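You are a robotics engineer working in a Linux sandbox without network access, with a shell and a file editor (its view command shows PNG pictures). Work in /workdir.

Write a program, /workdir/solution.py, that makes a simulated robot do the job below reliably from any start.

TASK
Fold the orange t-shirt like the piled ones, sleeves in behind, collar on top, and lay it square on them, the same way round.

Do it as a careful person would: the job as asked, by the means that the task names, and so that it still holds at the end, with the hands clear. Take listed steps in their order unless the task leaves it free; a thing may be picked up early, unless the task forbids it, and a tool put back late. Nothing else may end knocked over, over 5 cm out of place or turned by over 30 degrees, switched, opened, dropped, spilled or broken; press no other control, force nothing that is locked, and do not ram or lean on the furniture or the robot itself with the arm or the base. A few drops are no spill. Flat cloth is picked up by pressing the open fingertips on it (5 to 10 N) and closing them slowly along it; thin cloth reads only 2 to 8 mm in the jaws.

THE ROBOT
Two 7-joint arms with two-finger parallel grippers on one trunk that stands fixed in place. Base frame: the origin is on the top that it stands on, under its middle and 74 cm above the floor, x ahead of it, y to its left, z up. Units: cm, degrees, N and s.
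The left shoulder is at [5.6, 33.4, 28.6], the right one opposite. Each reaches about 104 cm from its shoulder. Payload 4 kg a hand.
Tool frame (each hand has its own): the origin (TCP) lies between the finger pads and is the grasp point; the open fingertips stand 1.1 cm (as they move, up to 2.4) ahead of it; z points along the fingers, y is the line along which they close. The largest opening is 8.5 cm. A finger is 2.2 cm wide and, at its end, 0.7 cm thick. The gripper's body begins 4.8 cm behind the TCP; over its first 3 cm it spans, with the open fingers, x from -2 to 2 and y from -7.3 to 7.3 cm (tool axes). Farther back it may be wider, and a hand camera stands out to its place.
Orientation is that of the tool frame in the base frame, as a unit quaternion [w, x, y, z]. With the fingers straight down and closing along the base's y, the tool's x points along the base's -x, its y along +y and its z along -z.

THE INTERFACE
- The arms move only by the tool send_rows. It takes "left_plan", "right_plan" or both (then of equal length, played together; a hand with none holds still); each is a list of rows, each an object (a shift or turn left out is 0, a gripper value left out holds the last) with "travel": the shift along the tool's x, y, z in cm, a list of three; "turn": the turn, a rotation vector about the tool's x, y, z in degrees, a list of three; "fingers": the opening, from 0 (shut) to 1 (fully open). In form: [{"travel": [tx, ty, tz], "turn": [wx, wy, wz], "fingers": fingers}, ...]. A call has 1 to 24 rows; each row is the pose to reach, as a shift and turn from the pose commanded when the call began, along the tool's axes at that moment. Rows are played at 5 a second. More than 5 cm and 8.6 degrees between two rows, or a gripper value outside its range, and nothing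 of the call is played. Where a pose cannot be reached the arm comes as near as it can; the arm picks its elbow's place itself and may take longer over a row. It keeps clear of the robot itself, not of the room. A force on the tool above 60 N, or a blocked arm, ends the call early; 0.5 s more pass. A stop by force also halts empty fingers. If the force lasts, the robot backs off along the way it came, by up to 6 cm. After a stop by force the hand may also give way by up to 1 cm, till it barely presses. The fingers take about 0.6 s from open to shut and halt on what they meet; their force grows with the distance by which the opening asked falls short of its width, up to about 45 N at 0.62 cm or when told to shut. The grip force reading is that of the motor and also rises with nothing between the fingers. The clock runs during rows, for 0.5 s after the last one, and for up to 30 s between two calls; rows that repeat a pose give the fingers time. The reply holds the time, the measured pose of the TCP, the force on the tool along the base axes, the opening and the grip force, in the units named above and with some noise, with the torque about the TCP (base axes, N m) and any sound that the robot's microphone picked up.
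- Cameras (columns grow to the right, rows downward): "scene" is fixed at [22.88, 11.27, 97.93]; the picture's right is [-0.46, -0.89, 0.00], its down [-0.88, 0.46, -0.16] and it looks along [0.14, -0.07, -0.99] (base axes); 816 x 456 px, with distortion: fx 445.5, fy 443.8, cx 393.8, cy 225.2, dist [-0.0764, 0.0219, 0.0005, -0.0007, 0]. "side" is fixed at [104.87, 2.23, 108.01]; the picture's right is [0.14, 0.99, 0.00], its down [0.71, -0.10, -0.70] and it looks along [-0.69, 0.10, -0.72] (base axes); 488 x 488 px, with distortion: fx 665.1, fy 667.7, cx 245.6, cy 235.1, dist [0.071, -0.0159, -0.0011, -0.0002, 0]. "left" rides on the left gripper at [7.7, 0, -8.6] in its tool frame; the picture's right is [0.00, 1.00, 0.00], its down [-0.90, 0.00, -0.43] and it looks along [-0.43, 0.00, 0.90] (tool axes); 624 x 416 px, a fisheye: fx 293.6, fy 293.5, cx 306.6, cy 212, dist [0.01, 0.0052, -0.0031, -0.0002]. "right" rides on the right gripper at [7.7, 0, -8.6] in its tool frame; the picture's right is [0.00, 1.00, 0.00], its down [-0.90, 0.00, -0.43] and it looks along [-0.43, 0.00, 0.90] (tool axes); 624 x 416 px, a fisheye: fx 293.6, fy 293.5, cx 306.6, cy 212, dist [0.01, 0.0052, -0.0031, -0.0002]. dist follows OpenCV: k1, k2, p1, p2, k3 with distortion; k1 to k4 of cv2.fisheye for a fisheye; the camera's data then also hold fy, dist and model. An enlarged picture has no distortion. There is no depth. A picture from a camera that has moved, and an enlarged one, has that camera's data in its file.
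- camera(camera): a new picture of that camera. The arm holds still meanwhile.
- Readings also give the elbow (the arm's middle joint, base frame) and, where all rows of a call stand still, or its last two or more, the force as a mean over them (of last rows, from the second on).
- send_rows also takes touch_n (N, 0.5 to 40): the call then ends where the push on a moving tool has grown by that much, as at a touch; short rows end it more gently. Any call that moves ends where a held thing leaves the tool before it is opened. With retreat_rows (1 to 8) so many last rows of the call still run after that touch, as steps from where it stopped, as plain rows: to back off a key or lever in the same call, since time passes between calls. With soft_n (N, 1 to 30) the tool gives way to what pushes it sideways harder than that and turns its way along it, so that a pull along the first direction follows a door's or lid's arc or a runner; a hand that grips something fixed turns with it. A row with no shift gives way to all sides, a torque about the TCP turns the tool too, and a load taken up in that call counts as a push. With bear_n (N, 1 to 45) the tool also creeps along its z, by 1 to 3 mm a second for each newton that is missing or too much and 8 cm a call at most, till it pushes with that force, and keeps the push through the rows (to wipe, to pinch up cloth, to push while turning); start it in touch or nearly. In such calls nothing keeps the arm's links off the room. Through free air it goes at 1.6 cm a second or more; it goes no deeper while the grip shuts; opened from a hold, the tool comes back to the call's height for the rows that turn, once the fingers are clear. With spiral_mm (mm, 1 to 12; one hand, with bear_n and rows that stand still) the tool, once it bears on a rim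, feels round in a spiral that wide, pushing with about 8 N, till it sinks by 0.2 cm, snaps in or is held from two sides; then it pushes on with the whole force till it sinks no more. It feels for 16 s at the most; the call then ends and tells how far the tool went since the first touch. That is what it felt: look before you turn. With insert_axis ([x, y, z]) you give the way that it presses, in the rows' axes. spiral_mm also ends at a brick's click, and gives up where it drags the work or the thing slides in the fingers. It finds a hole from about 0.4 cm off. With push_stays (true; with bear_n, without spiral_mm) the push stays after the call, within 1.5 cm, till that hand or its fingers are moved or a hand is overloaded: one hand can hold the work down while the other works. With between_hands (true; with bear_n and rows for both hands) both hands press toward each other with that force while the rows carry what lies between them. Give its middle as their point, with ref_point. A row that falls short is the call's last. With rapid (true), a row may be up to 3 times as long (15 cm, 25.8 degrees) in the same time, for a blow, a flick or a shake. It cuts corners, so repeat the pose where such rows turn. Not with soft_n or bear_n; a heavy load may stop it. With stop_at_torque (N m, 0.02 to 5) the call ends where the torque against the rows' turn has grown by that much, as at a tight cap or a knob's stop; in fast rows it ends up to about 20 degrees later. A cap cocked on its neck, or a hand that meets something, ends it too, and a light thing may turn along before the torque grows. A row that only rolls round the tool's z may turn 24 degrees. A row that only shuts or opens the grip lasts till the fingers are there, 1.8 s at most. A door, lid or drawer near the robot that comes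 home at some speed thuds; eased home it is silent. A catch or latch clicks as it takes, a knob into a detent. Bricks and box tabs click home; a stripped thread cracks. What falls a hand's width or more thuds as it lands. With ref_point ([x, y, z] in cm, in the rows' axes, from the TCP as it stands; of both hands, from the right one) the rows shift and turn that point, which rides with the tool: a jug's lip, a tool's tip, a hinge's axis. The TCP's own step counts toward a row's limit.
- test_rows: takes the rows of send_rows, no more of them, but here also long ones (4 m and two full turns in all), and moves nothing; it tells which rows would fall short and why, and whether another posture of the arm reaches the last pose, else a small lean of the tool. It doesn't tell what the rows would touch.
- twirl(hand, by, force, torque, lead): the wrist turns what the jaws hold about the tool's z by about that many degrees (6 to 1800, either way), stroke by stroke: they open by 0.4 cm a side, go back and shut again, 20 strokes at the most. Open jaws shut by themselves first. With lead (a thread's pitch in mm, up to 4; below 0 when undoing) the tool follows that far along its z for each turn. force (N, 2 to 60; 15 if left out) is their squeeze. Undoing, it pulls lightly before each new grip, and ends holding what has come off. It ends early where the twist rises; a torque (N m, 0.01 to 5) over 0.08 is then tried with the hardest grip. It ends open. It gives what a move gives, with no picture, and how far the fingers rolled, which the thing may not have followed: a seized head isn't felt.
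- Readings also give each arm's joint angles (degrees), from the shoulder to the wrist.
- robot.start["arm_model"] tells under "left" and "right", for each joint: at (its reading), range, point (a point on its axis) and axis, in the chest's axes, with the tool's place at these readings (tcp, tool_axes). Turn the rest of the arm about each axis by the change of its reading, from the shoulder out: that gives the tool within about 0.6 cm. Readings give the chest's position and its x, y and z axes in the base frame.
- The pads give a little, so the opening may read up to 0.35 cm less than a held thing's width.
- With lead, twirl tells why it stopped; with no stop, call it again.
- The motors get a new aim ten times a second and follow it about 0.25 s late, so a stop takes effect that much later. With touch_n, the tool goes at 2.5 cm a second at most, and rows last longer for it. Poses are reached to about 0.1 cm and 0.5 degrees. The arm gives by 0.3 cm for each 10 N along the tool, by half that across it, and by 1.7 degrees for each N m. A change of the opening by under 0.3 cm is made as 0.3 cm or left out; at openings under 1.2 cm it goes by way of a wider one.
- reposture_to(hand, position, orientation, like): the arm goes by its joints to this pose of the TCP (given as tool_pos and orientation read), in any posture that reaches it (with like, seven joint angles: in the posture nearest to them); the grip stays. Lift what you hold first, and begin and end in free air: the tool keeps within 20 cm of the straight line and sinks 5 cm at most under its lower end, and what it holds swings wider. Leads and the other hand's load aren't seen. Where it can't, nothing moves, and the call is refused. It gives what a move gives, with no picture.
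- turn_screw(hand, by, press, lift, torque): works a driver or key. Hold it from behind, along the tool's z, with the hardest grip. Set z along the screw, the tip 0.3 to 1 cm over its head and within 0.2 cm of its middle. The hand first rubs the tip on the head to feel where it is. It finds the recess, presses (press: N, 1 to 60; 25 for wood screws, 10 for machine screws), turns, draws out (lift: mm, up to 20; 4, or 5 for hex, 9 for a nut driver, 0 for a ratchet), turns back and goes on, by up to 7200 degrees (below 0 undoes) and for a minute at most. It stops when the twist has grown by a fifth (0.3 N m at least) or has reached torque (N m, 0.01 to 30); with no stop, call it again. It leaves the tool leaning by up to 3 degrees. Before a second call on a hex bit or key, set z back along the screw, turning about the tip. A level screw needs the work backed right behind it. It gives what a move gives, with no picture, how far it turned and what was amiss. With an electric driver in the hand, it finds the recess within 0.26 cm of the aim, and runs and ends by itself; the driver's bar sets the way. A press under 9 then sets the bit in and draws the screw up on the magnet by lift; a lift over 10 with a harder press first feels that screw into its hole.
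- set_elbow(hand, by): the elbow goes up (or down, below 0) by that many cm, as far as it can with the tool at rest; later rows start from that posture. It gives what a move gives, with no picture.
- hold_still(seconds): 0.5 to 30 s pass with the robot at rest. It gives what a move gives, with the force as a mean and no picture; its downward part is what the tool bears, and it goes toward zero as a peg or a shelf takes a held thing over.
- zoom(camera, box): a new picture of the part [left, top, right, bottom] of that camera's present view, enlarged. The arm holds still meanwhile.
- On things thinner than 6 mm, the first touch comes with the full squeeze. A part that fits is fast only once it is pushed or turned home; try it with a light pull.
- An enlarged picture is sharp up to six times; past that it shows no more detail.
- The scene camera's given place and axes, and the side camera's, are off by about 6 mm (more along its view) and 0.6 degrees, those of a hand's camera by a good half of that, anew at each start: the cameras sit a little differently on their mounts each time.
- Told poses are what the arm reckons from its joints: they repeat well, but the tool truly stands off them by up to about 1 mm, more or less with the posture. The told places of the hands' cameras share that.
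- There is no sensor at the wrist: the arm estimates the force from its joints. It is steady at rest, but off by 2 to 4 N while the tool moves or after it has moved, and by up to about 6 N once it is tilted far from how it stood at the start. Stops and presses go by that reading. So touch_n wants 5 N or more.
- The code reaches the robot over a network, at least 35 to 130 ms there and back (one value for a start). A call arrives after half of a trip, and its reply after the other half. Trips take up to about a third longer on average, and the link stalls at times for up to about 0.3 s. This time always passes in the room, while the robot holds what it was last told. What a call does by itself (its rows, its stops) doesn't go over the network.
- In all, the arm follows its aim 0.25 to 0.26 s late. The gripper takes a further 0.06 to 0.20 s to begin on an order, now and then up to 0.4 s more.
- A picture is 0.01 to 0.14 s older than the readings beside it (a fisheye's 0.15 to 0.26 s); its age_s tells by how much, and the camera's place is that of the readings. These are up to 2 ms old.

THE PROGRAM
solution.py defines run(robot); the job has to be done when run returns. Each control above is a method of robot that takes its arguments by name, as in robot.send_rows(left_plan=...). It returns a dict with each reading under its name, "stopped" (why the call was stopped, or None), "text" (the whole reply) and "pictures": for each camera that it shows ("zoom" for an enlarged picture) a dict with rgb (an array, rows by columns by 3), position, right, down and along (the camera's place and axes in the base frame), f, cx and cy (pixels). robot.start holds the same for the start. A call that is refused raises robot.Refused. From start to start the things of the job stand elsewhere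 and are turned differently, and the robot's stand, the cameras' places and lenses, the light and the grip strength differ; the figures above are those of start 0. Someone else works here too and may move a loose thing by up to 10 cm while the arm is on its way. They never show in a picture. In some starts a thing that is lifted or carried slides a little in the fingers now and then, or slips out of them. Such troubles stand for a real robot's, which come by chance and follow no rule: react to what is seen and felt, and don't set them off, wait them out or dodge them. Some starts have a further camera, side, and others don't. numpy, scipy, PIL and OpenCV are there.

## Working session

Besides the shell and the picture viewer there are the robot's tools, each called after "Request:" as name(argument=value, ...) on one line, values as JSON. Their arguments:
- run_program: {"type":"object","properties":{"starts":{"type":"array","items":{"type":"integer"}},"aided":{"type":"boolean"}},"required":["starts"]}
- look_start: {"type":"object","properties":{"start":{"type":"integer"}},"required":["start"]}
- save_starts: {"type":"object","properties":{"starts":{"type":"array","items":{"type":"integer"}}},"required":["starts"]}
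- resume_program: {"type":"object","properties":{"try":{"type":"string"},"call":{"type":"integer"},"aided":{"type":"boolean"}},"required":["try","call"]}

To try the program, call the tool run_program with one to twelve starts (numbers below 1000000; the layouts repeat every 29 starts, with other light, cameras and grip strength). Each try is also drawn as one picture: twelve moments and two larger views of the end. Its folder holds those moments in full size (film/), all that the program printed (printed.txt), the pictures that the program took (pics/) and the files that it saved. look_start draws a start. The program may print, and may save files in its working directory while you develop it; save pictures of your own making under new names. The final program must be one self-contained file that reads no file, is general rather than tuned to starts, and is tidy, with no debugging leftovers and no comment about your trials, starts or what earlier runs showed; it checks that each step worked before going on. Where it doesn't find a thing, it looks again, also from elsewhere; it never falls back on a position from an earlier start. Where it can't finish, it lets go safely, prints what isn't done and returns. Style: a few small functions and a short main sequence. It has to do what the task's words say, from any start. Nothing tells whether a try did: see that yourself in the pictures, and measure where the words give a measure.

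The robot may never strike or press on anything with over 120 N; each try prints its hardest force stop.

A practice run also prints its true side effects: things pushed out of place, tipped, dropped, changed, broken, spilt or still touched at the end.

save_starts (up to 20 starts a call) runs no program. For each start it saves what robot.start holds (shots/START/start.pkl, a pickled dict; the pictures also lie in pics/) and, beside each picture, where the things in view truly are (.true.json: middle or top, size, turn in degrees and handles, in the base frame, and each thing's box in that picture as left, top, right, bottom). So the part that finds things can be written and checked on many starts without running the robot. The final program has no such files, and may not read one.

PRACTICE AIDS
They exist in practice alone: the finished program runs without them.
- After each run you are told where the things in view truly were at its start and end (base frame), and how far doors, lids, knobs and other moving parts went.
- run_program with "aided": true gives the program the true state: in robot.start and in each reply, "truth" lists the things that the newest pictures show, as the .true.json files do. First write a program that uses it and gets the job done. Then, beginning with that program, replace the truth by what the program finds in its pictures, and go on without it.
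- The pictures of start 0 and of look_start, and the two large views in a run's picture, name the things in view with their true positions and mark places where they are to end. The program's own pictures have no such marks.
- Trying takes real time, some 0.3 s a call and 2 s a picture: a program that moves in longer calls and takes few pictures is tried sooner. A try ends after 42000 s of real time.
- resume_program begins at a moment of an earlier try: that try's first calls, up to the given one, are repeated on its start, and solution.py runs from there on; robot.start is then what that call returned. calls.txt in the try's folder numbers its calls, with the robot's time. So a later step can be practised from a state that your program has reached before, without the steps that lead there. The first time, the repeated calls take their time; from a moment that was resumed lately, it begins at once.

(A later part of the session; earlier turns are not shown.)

```bash
cd /workdir; ls; wc -l src/*; cat src/a_base.py src/b_see.py
```

```text
dev
pics
runs
shots
solution.py
src
start0
tmp
   59 src/a_base.py
  201 src/b_see.py
  244 src/c_arm.py
  482 src/d_job.py
  986 total
"""Fold the orange t-shirt like the piled ones and lay it square on them.

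Places on the table are complex numbers (x + iy, cm) and directions are unit complex numbers.
A tool pose is [x, y, z, yaw, lean x, lean y]: the fingers point down but for the lean, and
yaw is the bearing of the hand's camera.
"""
import itertools
from collections import namedtuple

import cv2
import numpy as np
from scipy import ndimage
from scipy.spatial import cKDTree
from scipy.spatial.transform import Rotation


class Setback(Exception):
    """A step did not come out as it should."""


def heading(degrees):
    return np.exp(1j * np.radians(degrees))


def bearing(direction):
    return np.degrees(np.angle(direction))


def unit(vector):
    return vector / (np.abs(vector) + 1e-9)


def wrap(degrees):
    return (degrees + 180) % 360 - 180


def over(value):
    return np.maximum(value, 0)


def xy(places):
    return np.stack([np.real(places), np.imag(places)], -1)


def trace(corners, step=0.5):
    """Evenly spaced points along a line through the corners."""
    corners = np.asarray(corners, complex)
    along = np.r_[0, np.cumsum(np.abs(np.diff(corners)))]
    return np.interp(np.arange(step / 2, along[-1], step), along, corners)


class Frame(namedtuple("Frame", "origin ahead")):
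    """A place and a direction on the table; local points are ahead + i * leftward."""

    def world(self, local):
        return self.origin + self.ahead * local

    def local(self, world):
        return (world - self.origin) / self.ahead


# ---------------------------------------------------------------- seeing

CELL = 0.25
MAP_CORNER = -20 - 90j
MAP = MAP_CORNER + CELL * (np.arange(480)[:, None] + 1j * np.arange(720))


def lookup(layer, places):
    """The values of a map layer at these places."""
    cells = np.rint(xy(np.asarray(places) - MAP_CORNER) / CELL).astype(int)
    return layer[np.clip(cells[..., 0], 0, MAP.shape[0] - 1), np.clip(cells[..., 1], 0, MAP.shape[1] - 1)]


def disc(radius):
    size = 2 * round(radius / CELL) + 1
    return cv2.getStructuringElement(cv2.MORPH_ELLIPSE, (size, size))


def morph(mask, operation, radius):
    return cv2.morphologyEx(mask.astype(np.uint8), operation, disc(radius)) > 0


def depth_in(mask):
    """How far each cell lies inside the mask, in cm; below 0 outside."""
    inside, outside = (cv2.distanceTransform(m.astype(np.uint8), cv2.DIST_L2, 5) for m in (mask, ~mask))
    return CELL * np.clip(inside - outside - np.where(mask, 0.5, -0.5), -400, 400)


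def largest(mask):
    labels, count = ndimage.label(mask)
    return labels == 1 + np.argmax(np.bincount(labels.ravel())[1:]) if count else mask


def area(mask):
    return mask.sum() * CELL ** 2


def outline(mask):
    """The points round a mask, anticlockwise."""
    ring = max(cv2.findContours(mask.astype(np.uint8), cv2.RETR_EXTERNAL, cv2.CHAIN_APPROX_NONE)[0], key=len)
    return trace(MAP[ring[:, 0, 1], ring[:, 0, 0]], CELL)


def from_above(picture, height):
    """A hand camera's picture redrawn on the map, for things at that height; black where unseen."""
    rays = np.dstack([MAP.real, MAP.imag, np.full(MAP.shape, height)]) - picture["position"]
    right, down, along = (rays @ np.asarray(picture[axis]) for axis in ("right", "down", "along"))
    off_axis = np.hypot(right, down) + 1e-9
    angle = np.arctan2(off_axis, along)
    scale = angle * np.polyval([*picture["dist"][3::-1], 1], angle ** 2) / off_axis
    columns = np.where(angle < 1.05, right * scale * picture["f"] + picture["cx"], -9)
    rows = down * scale * picture["fy"] + picture["cy"]
    return cv2.remap(picture["rgb"], columns.astype(np.float32), rows.astype(np.float32), cv2.INTER_LINEAR)


def tints(image, blur):
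    """Redness, yellowness and brightness of each cell."""
    smooth = cv2.GaussianBlur(image.astype(np.float32), (0, 0), blur / CELL)
    red, green, blue = np.log(smooth + 6).transpose(2, 0, 1)
    return red - green, green - blue, smooth.max(2)


View = namedtuple("View", "shirt printed blue seen")


def read_view(picture, height=0.4):
    """Masks of the orange shirt, its yellow print, the blue pile and all that the picture shows."""
    image = from_above(picture, height)
    redness, yellowness, brightness = tints(image, 0.2)
    seen = morph(brightness > 28, cv2.MORPH_OPEN, 0.5)
    bare = seen & (np.abs(redness - 0.2) < 0.3)
    bare_red, bare_yellow = (np.median(tint[bare]) if bare.any() else 0.2 for tint in (redness, yellowness))
    orange = seen & (redness > bare_red + 0.26)
    if area(orange) > 50:
        orange &= redness > (bare_red + np.percentile(redness[orange], 30)) / 2 - 0.03
    printed = morph(seen & ~orange & (yellowness > bare_yellow + 0.45), cv2.MORPH_OPEN, 0.5)
    printed &= morph(orange, cv2.MORPH_DILATE, 3)
    shirt = morph(morph(orange | printed, cv2.MORPH_CLOSE, 0.5), cv2.MORPH_OPEN, 0.5)
    shirt = ndimage.binary_fill_holes(largest(shirt))
    blue = largest(morph(seen & (redness + yellowness < bare_red + bare_yellow - 0.65), cv2.MORPH_OPEN, 0.5))
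    return View(shirt, printed & shirt, ndimage.binary_fill_holes(blue), seen)


def grain_of(image):
    """The run of the stripes at each cell, as a doubled angle; long where they are all parallel."""
    shade = np.log(image[..., 1].astype(np.float32) + 6)
    slope_x, slope_y = np.gradient(cv2.GaussianBlur(shade, (0, 0), 1) - cv2.GaussianBlur(shade, (0, 0), 4))
    return ndimage.gaussian_filter(unit((slope_x + 1j * slope_y) ** 2), 1.5 / CELL)


def woodiness(picture):
    """How much each cell looks like the top before the robot (-2 to 2, 0 if unknown), and its grain."""
    image, view = from_above(picture, 0), read_view(picture)
    redness, yellowness, brightness = tints(image, 0.7)
    cloth = morph(view.shirt | view.blue, cv2.MORPH_DILATE, 4)
    known = morph(view.seen & (brightness > 55), cv2.MORPH_ERODE, 2.5) & ~cloth
    sample = known & (np.abs(MAP - 20) < 25)
    hue, grain = yellowness - 1.7 * redness, grain_of(image)
    run = unit((grain * np.abs(grain) ** 6)[sample].sum())
    score = np.clip((hue - np.percentile(hue[sample], 60)) / 0.03 + 1.2, -1, 1)
    score += np.clip(((grain / run).real - 0.45) / 0.25, -1, 1)
    return np.where(cloth, 1, score * known), run


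def find_table(pictures):
    """The bare table top: the rectangle that holds the most wood, less what stands on it."""
    scores, runs = zip(*map(woodiness, pictures))
    wood, places = ((np.sum(scores, 0) - 0.3) * (MAP.real > 10))[::2, ::2].ravel(), MAP[::2, ::2].ravel()
    best = -np.inf
    for across in np.sqrt(unit(sum(runs))) * heading(np.arange(-2, 2.1)):
        ways = across * 1j ** np.arange(4)
        reach = (places / ways[:, None]).real
        least = (FOOTINGS / ways[:, None]).real.max(1) + 4
        edges = least + 20
        for side in [*range(4)] * 2:
            within = np.delete(reach < edges[:, None], side, 0).all(0) & (reach[side] > least[side])
            gain = np.cumsum(np.bincount((2 * (reach[side, within] - least[side])).astype(int), wood[within], 1))
            edges[side] = least[side] + (1 + np.argmax(gain)) / 2
        total = wood[(reach < edges[:, None]).all(0)].sum()
        if total > best:
            best, top = total, ((MAP / ways[:, None, None]).real < edges[:, None, None]).all(0)
    foreign = ndimage.gaussian_filter(np.max(scores, 0), 2 / CELL) < 0.2
    foreign = morph(foreign & top & (MAP.real > 20), cv2.MORPH_OPEN, 4)
    return top, morph(foreign, cv2.MORPH_DILATE, 4)


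Box = namedtuple("Box", "frame length width")
PILE_TOP = 4.2


def find_pile(view):
    """The top shirt of the pile, its frame pointing to the collar; None if it is not in full view."""
    if area(view.blue) < 200 or (morph(view.blue, cv2.MORPH_DILATE, 1.5) & view.shirt).sum() > 150:
        return None
    middle, size, angle = cv2.minAreaRect(xy(outline(view.blue)).astype(np.float32))
    width, length = sorted(size)
    frame = Frame(complex(*middle), heading(angle + 90 * (size[1] > size[0])))
    local = frame.local(MAP[view.blue])
    central = local.real[np.abs(local.imag) < 2]
    if central.max() + central.min() > 0:
        frame = Frame(frame.origin, -frame.ahead)
    return Box(frame, length, width) if area(view.blue) > 0.85 * length * width else None


# The flat shirt from the middle between its neck points: toward the collar + i * across.
NECK, SHOULDER, CUFF, ARMPIT, HEM = 5.35j, -4.2 + 14j, -12.7 + 24.3j, -17.4 + 15.3j, -41.5 + 15.3j
NECKLINE = [np.conj(NECK), -1.4 - 2.6j, -1.7, -1.4 + 2.6j, NECK]
UPPER_EDGE = [[-2 - 9.5j, *NECKLINE, SHOULDER, CUFF, -18.6 + 20.3j, ARMPIT]]
YOKE = [[-2.7 - 11j, *NECKLINE, -2.7 + 11j]]
SKIRT = [[HEM + 17, HEM, np.conj(HEM), np.conj(HEM) + 17]]


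def mirrored(edges):
    return [np.conj(edge[::-1]) for edge in edges]


def frames_round(frame, shift, turn, shifts=5, turns=5):
    steps = np.linspace(-shift, shift, shifts)
    x, y, angle = (grid.reshape(-1, 1) for grid in np.meshgrid(steps, steps, np.linspace(-turn, turn, turns)))
    return Frame(frame.origin + x + 1j * y, frame.ahead * heading(angle))


def match(mask, edges, near=None):
    """The frame in which these anticlockwise edges lie best on the mask's outline, and their misfit in cm."""
    lines = [trace(edge, 1.0) for edge in edges]
    inward = np.concatenate([1j * unit(np.gradient(line)) for line in lines])
    points, depth = np.concatenate(lines), depth_in(mask)
    pivot = points.mean()
    probes, wanted = np.r_[points + 0.6 * inward, points - 0.6 * inward] - pivot, np.repeat([0.6, -0.6], len(points))

    def best(frames, every=1):
        misses = np.minimum(np.abs(lookup(depth, frames.world(probes[::every])) - wanted[::every]), 2.5)
        errors = np.sqrt((misses ** 2).mean(1))
        return [(errors[k], Frame(frames.origin[k, 0], frames.ahead[k, 0])) for k in np.argsort(errors)[:12]]

    if near:
        seeds = best(frames_round(Frame(near.world(pivot), near.ahead), 6, 16, 13, 9))[:1]
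    else:
        spots = MAP[::5, ::5][depth[::5, ::5] > -3]
        origins, angles = (grid.reshape(-1, 1) for grid in np.meshgrid(spots, np.arange(0, 360, 8)))
        seeds = best(Frame(origins, heading(angles)), 3)
    for shift, turn in ((1, 4), (0.3, 1.2)):
        seeds = [best(frames_round(frame, shift, turn))[0] for _, frame in seeds]
    error, frame = min(seeds, key=lambda seed: seed[0])
    return Frame(frame.world(-pivot), frame.ahead), error


def corner_at(mask, tip):
    """A frame at a place on the mask's outline that points out of the mask."""
    return Frame(tip, unit(tip - MAP[mask & (np.abs(MAP - tip) < 5)].mean()))


def box_round(mask, ahead):
    """The tightest box round a mask that points roughly that way."""
    directions = ahead * heading(np.arange(-20, 20.1, 0.5))
    local = xy(outline(mask) / directions[:, None])
    low, high = np.percentile(local, [2, 98], axis=1)
    k = np.argmin((high - low).prod(1))
    return Box(Frame(complex(*(high + low)[k] / 2) * directions[k], directions[k]), *(high - low)[k])
```

```bash
cd /workdir; cat src/c_arm.py
```

```text
# ---------------------------------------------------------------- arms

HANDS = ("left", "right")
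OTHER = {"left": "right", "right": "left"}
BASE = {"left": 6 + 33j, "right": 6 - 33j}
FOOTINGS = np.array([0, *BASE.values()])
SHOULDER_HEIGHT, UPPER_ARM, FOREARM = 28.6, 42.1, 31.4
TIP, WRIST = 2.4, 33.4  # from the shut fingertips back to the TCP, and to the wrist
HAND_BALLS = np.array([[0, 0, -2, 2], [0, 2.6, -7, 2.8], [0, -2.6, -7, 2.8], [0, 0, -12.5, 4.3], [0, 0, -19, 4.6],
                       [0, 0, -26, 4.6], [0, 0, -WRIST, 5.2], [7.7, 0, -12, 2.7], [5.5, 2.5, -18.5, 3],
                       [5.5, -2.5, -18.5, 3]])
FIXED_BALLS = np.array([[0, 0, 3, 6], [2, 0, 10, 5], [-13, 0, 70, 12]] + [[-z / 4, 0, z, 3] for z in range(18, 60, 7)]
                       + [[base.real, base.imag, z, 5] for base in BASE.values() for z in (4, 12, 20, 28)])
LOW, HOVER, FARTHEST = 9, 12, 68  # heights of the fingertips, and how far ahead any part of an arm may go
LEANS = np.r_[0, (np.array([[10], [22], [35], [50]]) * heading(np.arange(0, 360, 30))).ravel()]


def make_pose(place, height, yaw, lean=0):
    return np.stack(np.broadcast_arrays(np.real(place), np.imag(place), height, yaw, np.real(lean), np.imag(lean)), -1)


def place_of(pose):
    return pose[..., 0] + 1j * pose[..., 1]


def raised(pose, by):
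    return pose + make_pose(0, by, 0)


def turned(poses):
    """The tool's rotations at these poses."""
    _, _, _, yaw, lean_x, lean_y = np.reshape(poses, (-1, 6)).T
    upright = Rotation.from_euler("xz", np.c_[np.full_like(yaw, 180), yaw], degrees=True)
    return Rotation.from_rotvec(np.c_[lean_y, -lean_x, 0 * yaw], degrees=True) * upright


def dot(a, b):
    return (a * b).sum(-1, keepdims=True)


def normed(vectors):
    return vectors / np.sqrt(dot(vectors, vectors) + 1e-9)


def gaps(balls, others):
    """The least gap between each set of balls and each other set."""
    a, b = balls.reshape(-1, 4), others.reshape(-1, 4)
    squares = dot(a[:, :3], a[:, :3]) + dot(b[:, :3], b[:, :3]).T - 2 * a[:, :3] @ b[:, :3].T
    gap = np.sqrt(over(squares)) - a[:, 3:] - b[:, 3]
    return gap.reshape(*balls.shape[:2], *others.shape[:2]).min((1, 3))


def posture(hand, poses):
    """How awkward these poses are for the arm with its elbow up, and balls that cover the arm."""
    poses = np.reshape(poses, (-1, 6))
    axes = turned(poses).as_matrix()
    centres = poses[:, None, :3] + HAND_BALLS[:, :3] @ axes.transpose(0, 2, 1)
    shoulder, wrist = np.r_[xy(BASE[hand]), SHOULDER_HEIGHT], centres[:, 6]
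    span, line = np.linalg.norm(wrist - shoulder, axis=1, keepdims=True), normed(wrist - shoulder)
    along = (UPPER_ARM ** 2 - FOREARM ** 2 + span ** 2) / (2 * span)
    elbow = shoulder + along * line + np.sqrt(over(UPPER_ARM ** 2 - along ** 2)) * normed([0, 0, 1] - line * line[:, 2:])
    forearm, fingers = normed(wrist - elbow), axes[..., 2]
    hinge, outward = normed(np.cross(fingers, forearm)), place_of(wrist) - BASE[hand]
    bend = np.degrees(np.arccos(np.clip(dot(forearm, fingers)[:, 0], -1, 1)))
    roll = np.degrees(np.arccos(np.clip(dot(hinge, axes[..., 1])[:, 0], -1, 1)))
    roll = np.maximum(roll, np.abs(poses[:, 3] - bearing(outward)))
    links = np.stack([start + share * (elbow - start) for start in (wrist, shoulder + 0 * wrist)
                      for share in (0.25, 0.5, 0.75)] + [elbow], 1)
    balls = np.concatenate([np.dstack([centres, 0 * centres[..., 0] + HAND_BALLS[:, 3]]),
                            np.dstack([links, 0 * links[..., 0] + 5.2])], 1)
    room = np.minimum(gaps(balls[:, :13], FIXED_BALLS[None])[:, 0], (balls[:, 1:, 2] - balls[:, 1:, 3]).min(1))
    excess = [29.5 - span[:, 0], span[:, 0] - 68, (bend - 102) / 3, (25 - bend) / 4, (roll - 130) / 9,
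              (20 - np.abs(outward)) / 3, 1.5 * (2.5 - room), (balls[..., 0] + balls[..., 3]).max(1) - FARTHEST]
    return (over(np.array(excess)) ** 2).sum(0), balls


class Course:
    """A hand's way with the leans it could take at each pose; at low ones both fingertips stay level."""

    def __init__(self, hand, way, surcharge=0):
        low = way[:, 2:3] < LOW
        self.leans = np.where(low, heading(way[:, 3:4]) * np.linspace(-42, 42, len(LEANS)), LEANS)
        self.hand, self.poses = hand, way[:, None] + make_pose(0, 0, 0, self.leans)
        strain, balls = posture(hand, self.poses)
        self.costs = strain.reshape(self.leans.shape) + np.abs(self.leans) ** 2 / np.where(low, 900, 2400) + surcharge / len(way)
        if low[0]:
            self.costs[0] += posture(hand, raised(self.poses[0], HOVER))[0]
        self.balls = balls.reshape(*self.leans.shape, -1, 4)
        self.least = self.costs.min(1).sum()


def fit_pair(first, second, limit=np.inf):
    """The leans with which two courses stay in reach and clear of each other: the cost and the ways."""
    total, chosen = 0, []
    for k in range(len(first.poses)):
        costs = [course.costs[k].copy() for course in (first, second)]
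        for cost, course, last in zip(costs, (first, second), chosen[-1] if chosen else ()):
            cost += np.abs(course.leans[k] - course.leans[k - 1, last]) ** 2 / 900
        for spread in (0, 6):
            a, b = (np.flatnonzero(cost <= cost.min() + spread) for cost in costs)
            clash = over(5 - gaps(first.balls[k, a], second.balls[k, b])) ** 2
            if not clash.any():
                break
        both = costs[0][a, None] + costs[1][b] + clash
        i, j = np.unravel_index(both.argmin(), both.shape)
        total += both[i, j]
        chosen.append((a[i], b[j]))
        if total > limit:
            return np.inf, None
    steps = np.arange(len(chosen))
    return total, {course.hand: course.poses[steps, pick] for course, pick in zip((first, second), zip(*chosen))}


def best_pair(pairs):
    best = np.inf, None
    for first, second in sorted(pairs, key=lambda pair: pair[0].least + pair[1].least):
        if first.least + second.least < best[0]:
            best = min(best, fit_pair(first, second, best[0]), key=lambda result: result[0])
    return best


def pinch_courses(hand, way, twists):
    """The courses of a hand for a way that begins with a pinch: either way round, and a little twisted."""
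    for flip, twist in itertools.product((0, 180), twists):
        course = way + make_pose(0, 0, flip + twist)
        off = course[:, 3] - bearing(place_of(course) - BASE[hand])
        course[:, 3] -= 360 * round((off.min() + off.max()) / 720)
        yield Course(hand, course, (twist / 22) ** 2)


def rest_pose(hand):
    outward = heading(10 * np.sign(BASE[hand].imag))
    return make_pose(BASE[hand] + 27 * outward, 44, bearing(outward))


def plan_ways(ways, twists=(0, -25, 25)):
    """Fit yaws and leans to the hands' ways: the cost, and each hand's poses. A hand with no way rests."""
    stops = len(next(iter(ways.values())))
    ways = {hand: ways.get(hand, np.tile(rest_pose(hand), (stops, 1))) for hand in HANDS}
    courses = [pinch_courses(hand, way, twists) if way[0, 2] < LOW else [Course(hand, way)] for hand, way in ways.items()]
    return best_pair(itertools.product(*courses))


def reach_cost(hand, places, height=0):
    """A quick guess at how awkward it is to work at these places."""
    distance = np.abs(places - BASE[hand])
    near, far = over(30 - height / 4 - distance), over(distance - 64 + height / 4)
    return (near / 7) ** 2 + (over(near - 8) / 3) ** 2 + (far / 9) ** 2 + (over(19 - np.abs(places)) / 3) ** 2 + (over(12 - np.real(places)) / 4) ** 2


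def pair_cost(left, right, height=0):
    """A quick guess at how awkward it is to have the hands at these places together."""
    apart = []
    for sign, hand, own, other in ((-1, "left", left, right), (1, "right", right, left)):
        seen = (other - BASE[hand]) * np.conj(unit(own - BASE[hand]))
        apart.append(np.where(seen.real < np.abs(own - BASE[hand]), sign * seen.imag, np.abs(own - other)))
    crossing = (over(15 - np.minimum(*apart)) / 5) ** 2
    return reach_cost("left", left, height) + reach_cost("right", right, height) + crossing


class Rig:
    """The robot, moved by poses of the fingertips."""

    def __init__(self, robot):
        self.robot, self.state = robot, dict(robot.start)
        self.yaw, self.holding = dict.fromkeys(HANDS, 0), set()

    def call(self, control, **arguments):
        reply = getattr(self.robot, control)(**arguments)
        self.state.update(reply)
        return reply

    def picture(self, hand):
        return self.call("camera", camera=hand)["pictures"][hand]

    def tool(self, hand):
        return np.array(self.state[hand + "_tool_pos"]), Rotation.from_quat(np.roll(self.state[hand + "_orientation"], -1))

    def pose(self, hand):
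        position, rotation = self.tool(hand)
        fingers = rotation.apply([0, 0, 1])
        lean = unit(place_of(fingers)) * np.degrees(np.arccos(np.clip(-fingers[2], -1, 1)))
        yaw = -bearing(place_of((turned(make_pose(0, 0, 0, lean))[0].inv() * rotation).apply([1, 0, 0])))
        tip = position + TIP * fingers
        return make_pose(place_of(tip), tip[2], self.yaw[hand] + wrap(yaw - self.yaw[hand]), lean)

    def holds(self, hand):
        return 0.12 < self.state[hand + "_grip_width"] < 2.4

    def settle(self, hand, pose):
        """Go to a pose by the joints, with the elbow up and the wrist in the middle of its range."""
        rotation, swivel = turned(pose)[0], float(-np.sign(BASE[hand].imag) * pose[3])
        self.call("reposture_to", hand=hand, position=(pose[:3] - rotation.apply([0, 0, TIP])).tolist(),
                  orientation=np.roll(rotation.as_quat(), 1).tolist(), like=[swivel, 15, 0, 90, 0, 75, 0])
        self.yaw[hand] = pose[3]

    def rows(self, hand, poses, openings):
        position, rotation = self.tool(hand)
        goals = turned(poses)
        travels = rotation.inv().apply(poses[:, :3] - goals.apply([0, 0, TIP]) - position)
        turns = (rotation.inv() * goals).as_rotvec(degrees=True)
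        return [{"travel": travel.tolist(), "turn": turn.tolist(),
                 **({} if np.isnan(cm) or hand in self.holding else {"fingers": cm / 8.5})}
                for travel, turn, cm in zip(travels, turns, openings)]

    def move(self, ways, openings=np.nan, step=4.4, **options):
        """Lead the hands through their poses together, free ones with these openings (cm); tell if they got there."""
        ways = {hand: np.vstack([self.pose(hand), way]) for hand, way in ways.items()}
        legs = np.abs(np.diff(list(ways.values()), axis=1))
        swing = np.linalg.norm(legs[..., 4:], axis=2) + legs[..., 3]
        counts = np.ceil(np.maximum(np.linalg.norm(legs[..., :3], axis=2) / step, swing / 8.2).max(0) + 1e-6).astype(int)
        times = np.concatenate([k + np.arange(1, count + 1) / count for k, count in enumerate(counts)])
        openings = np.repeat(np.broadcast_to(openings, counts.shape), counts).astype(float)
        for part in np.array_split(np.arange(len(times)), np.ceil(len(times) / 24)):
            poses = {hand: np.array([np.interp(times[part], np.arange(len(way)), column) for column in way.T]).T
                     for hand, way in ways.items()}
            plans = {hand + "_plan": self.rows(hand, poses[hand], openings[part]) for hand in ways}
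            stopped = self.call("send_rows", **plans, **options)["stopped"]
            self.yaw.update({hand: poses[hand][:, 3].mean() for hand in ways})
            self.yaw.update({hand: self.pose(hand)[3] for hand in ways})
            if stopped or any(np.linalg.norm(self.pose(hand)[:3] - poses[hand][-1, :3]) > 1.5 for hand in ways):
                return False
        return True

    def glide(self, ways, openings=np.nan):
        """Like move, with the hands leaning further where reach or the other hand asks for it."""
        stops = len(next(iter(ways.values())))
        _, fitted = fit_pair(*(Course(hand, ways.get(hand, np.tile(self.pose(hand), (stops, 1)))) for hand in HANDS))
        return self.move({hand: fitted[hand] for hand in ways}, openings)

    def travel(self, goals, openings=np.nan):
        """Bring hands to new poses through free air, together or one after the other."""
        shares = np.linspace(0, 1, 7)[:, None]
        ways = {hand: self.pose(hand) + shares * (goals.get(hand, self.pose(hand)) - self.pose(hand)) for hand in HANDS}
        for hand in goals:
            ways[hand][1:-1, 2] = np.maximum(ways[hand][1:-1, 2], HOVER)
        together, early, late = np.arange(1, 7), np.minimum(np.arange(1, 13), 6), over(np.arange(-5, 7))
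        timings = [(together, together)] + [(early, late), (late, early)] * (len(goals) == 2)
        _, fitted = best_pair([[Course(hand, ways[hand][timing], len(timing) / 6)
                                for hand, timing in zip(HANDS, pair)] for pair in timings])
        if not self.move({hand: np.vstack([fitted[hand][:-1], goals[hand]]) for hand in goals}, openings):
            raise Setback("a hand did not get to its place")
```

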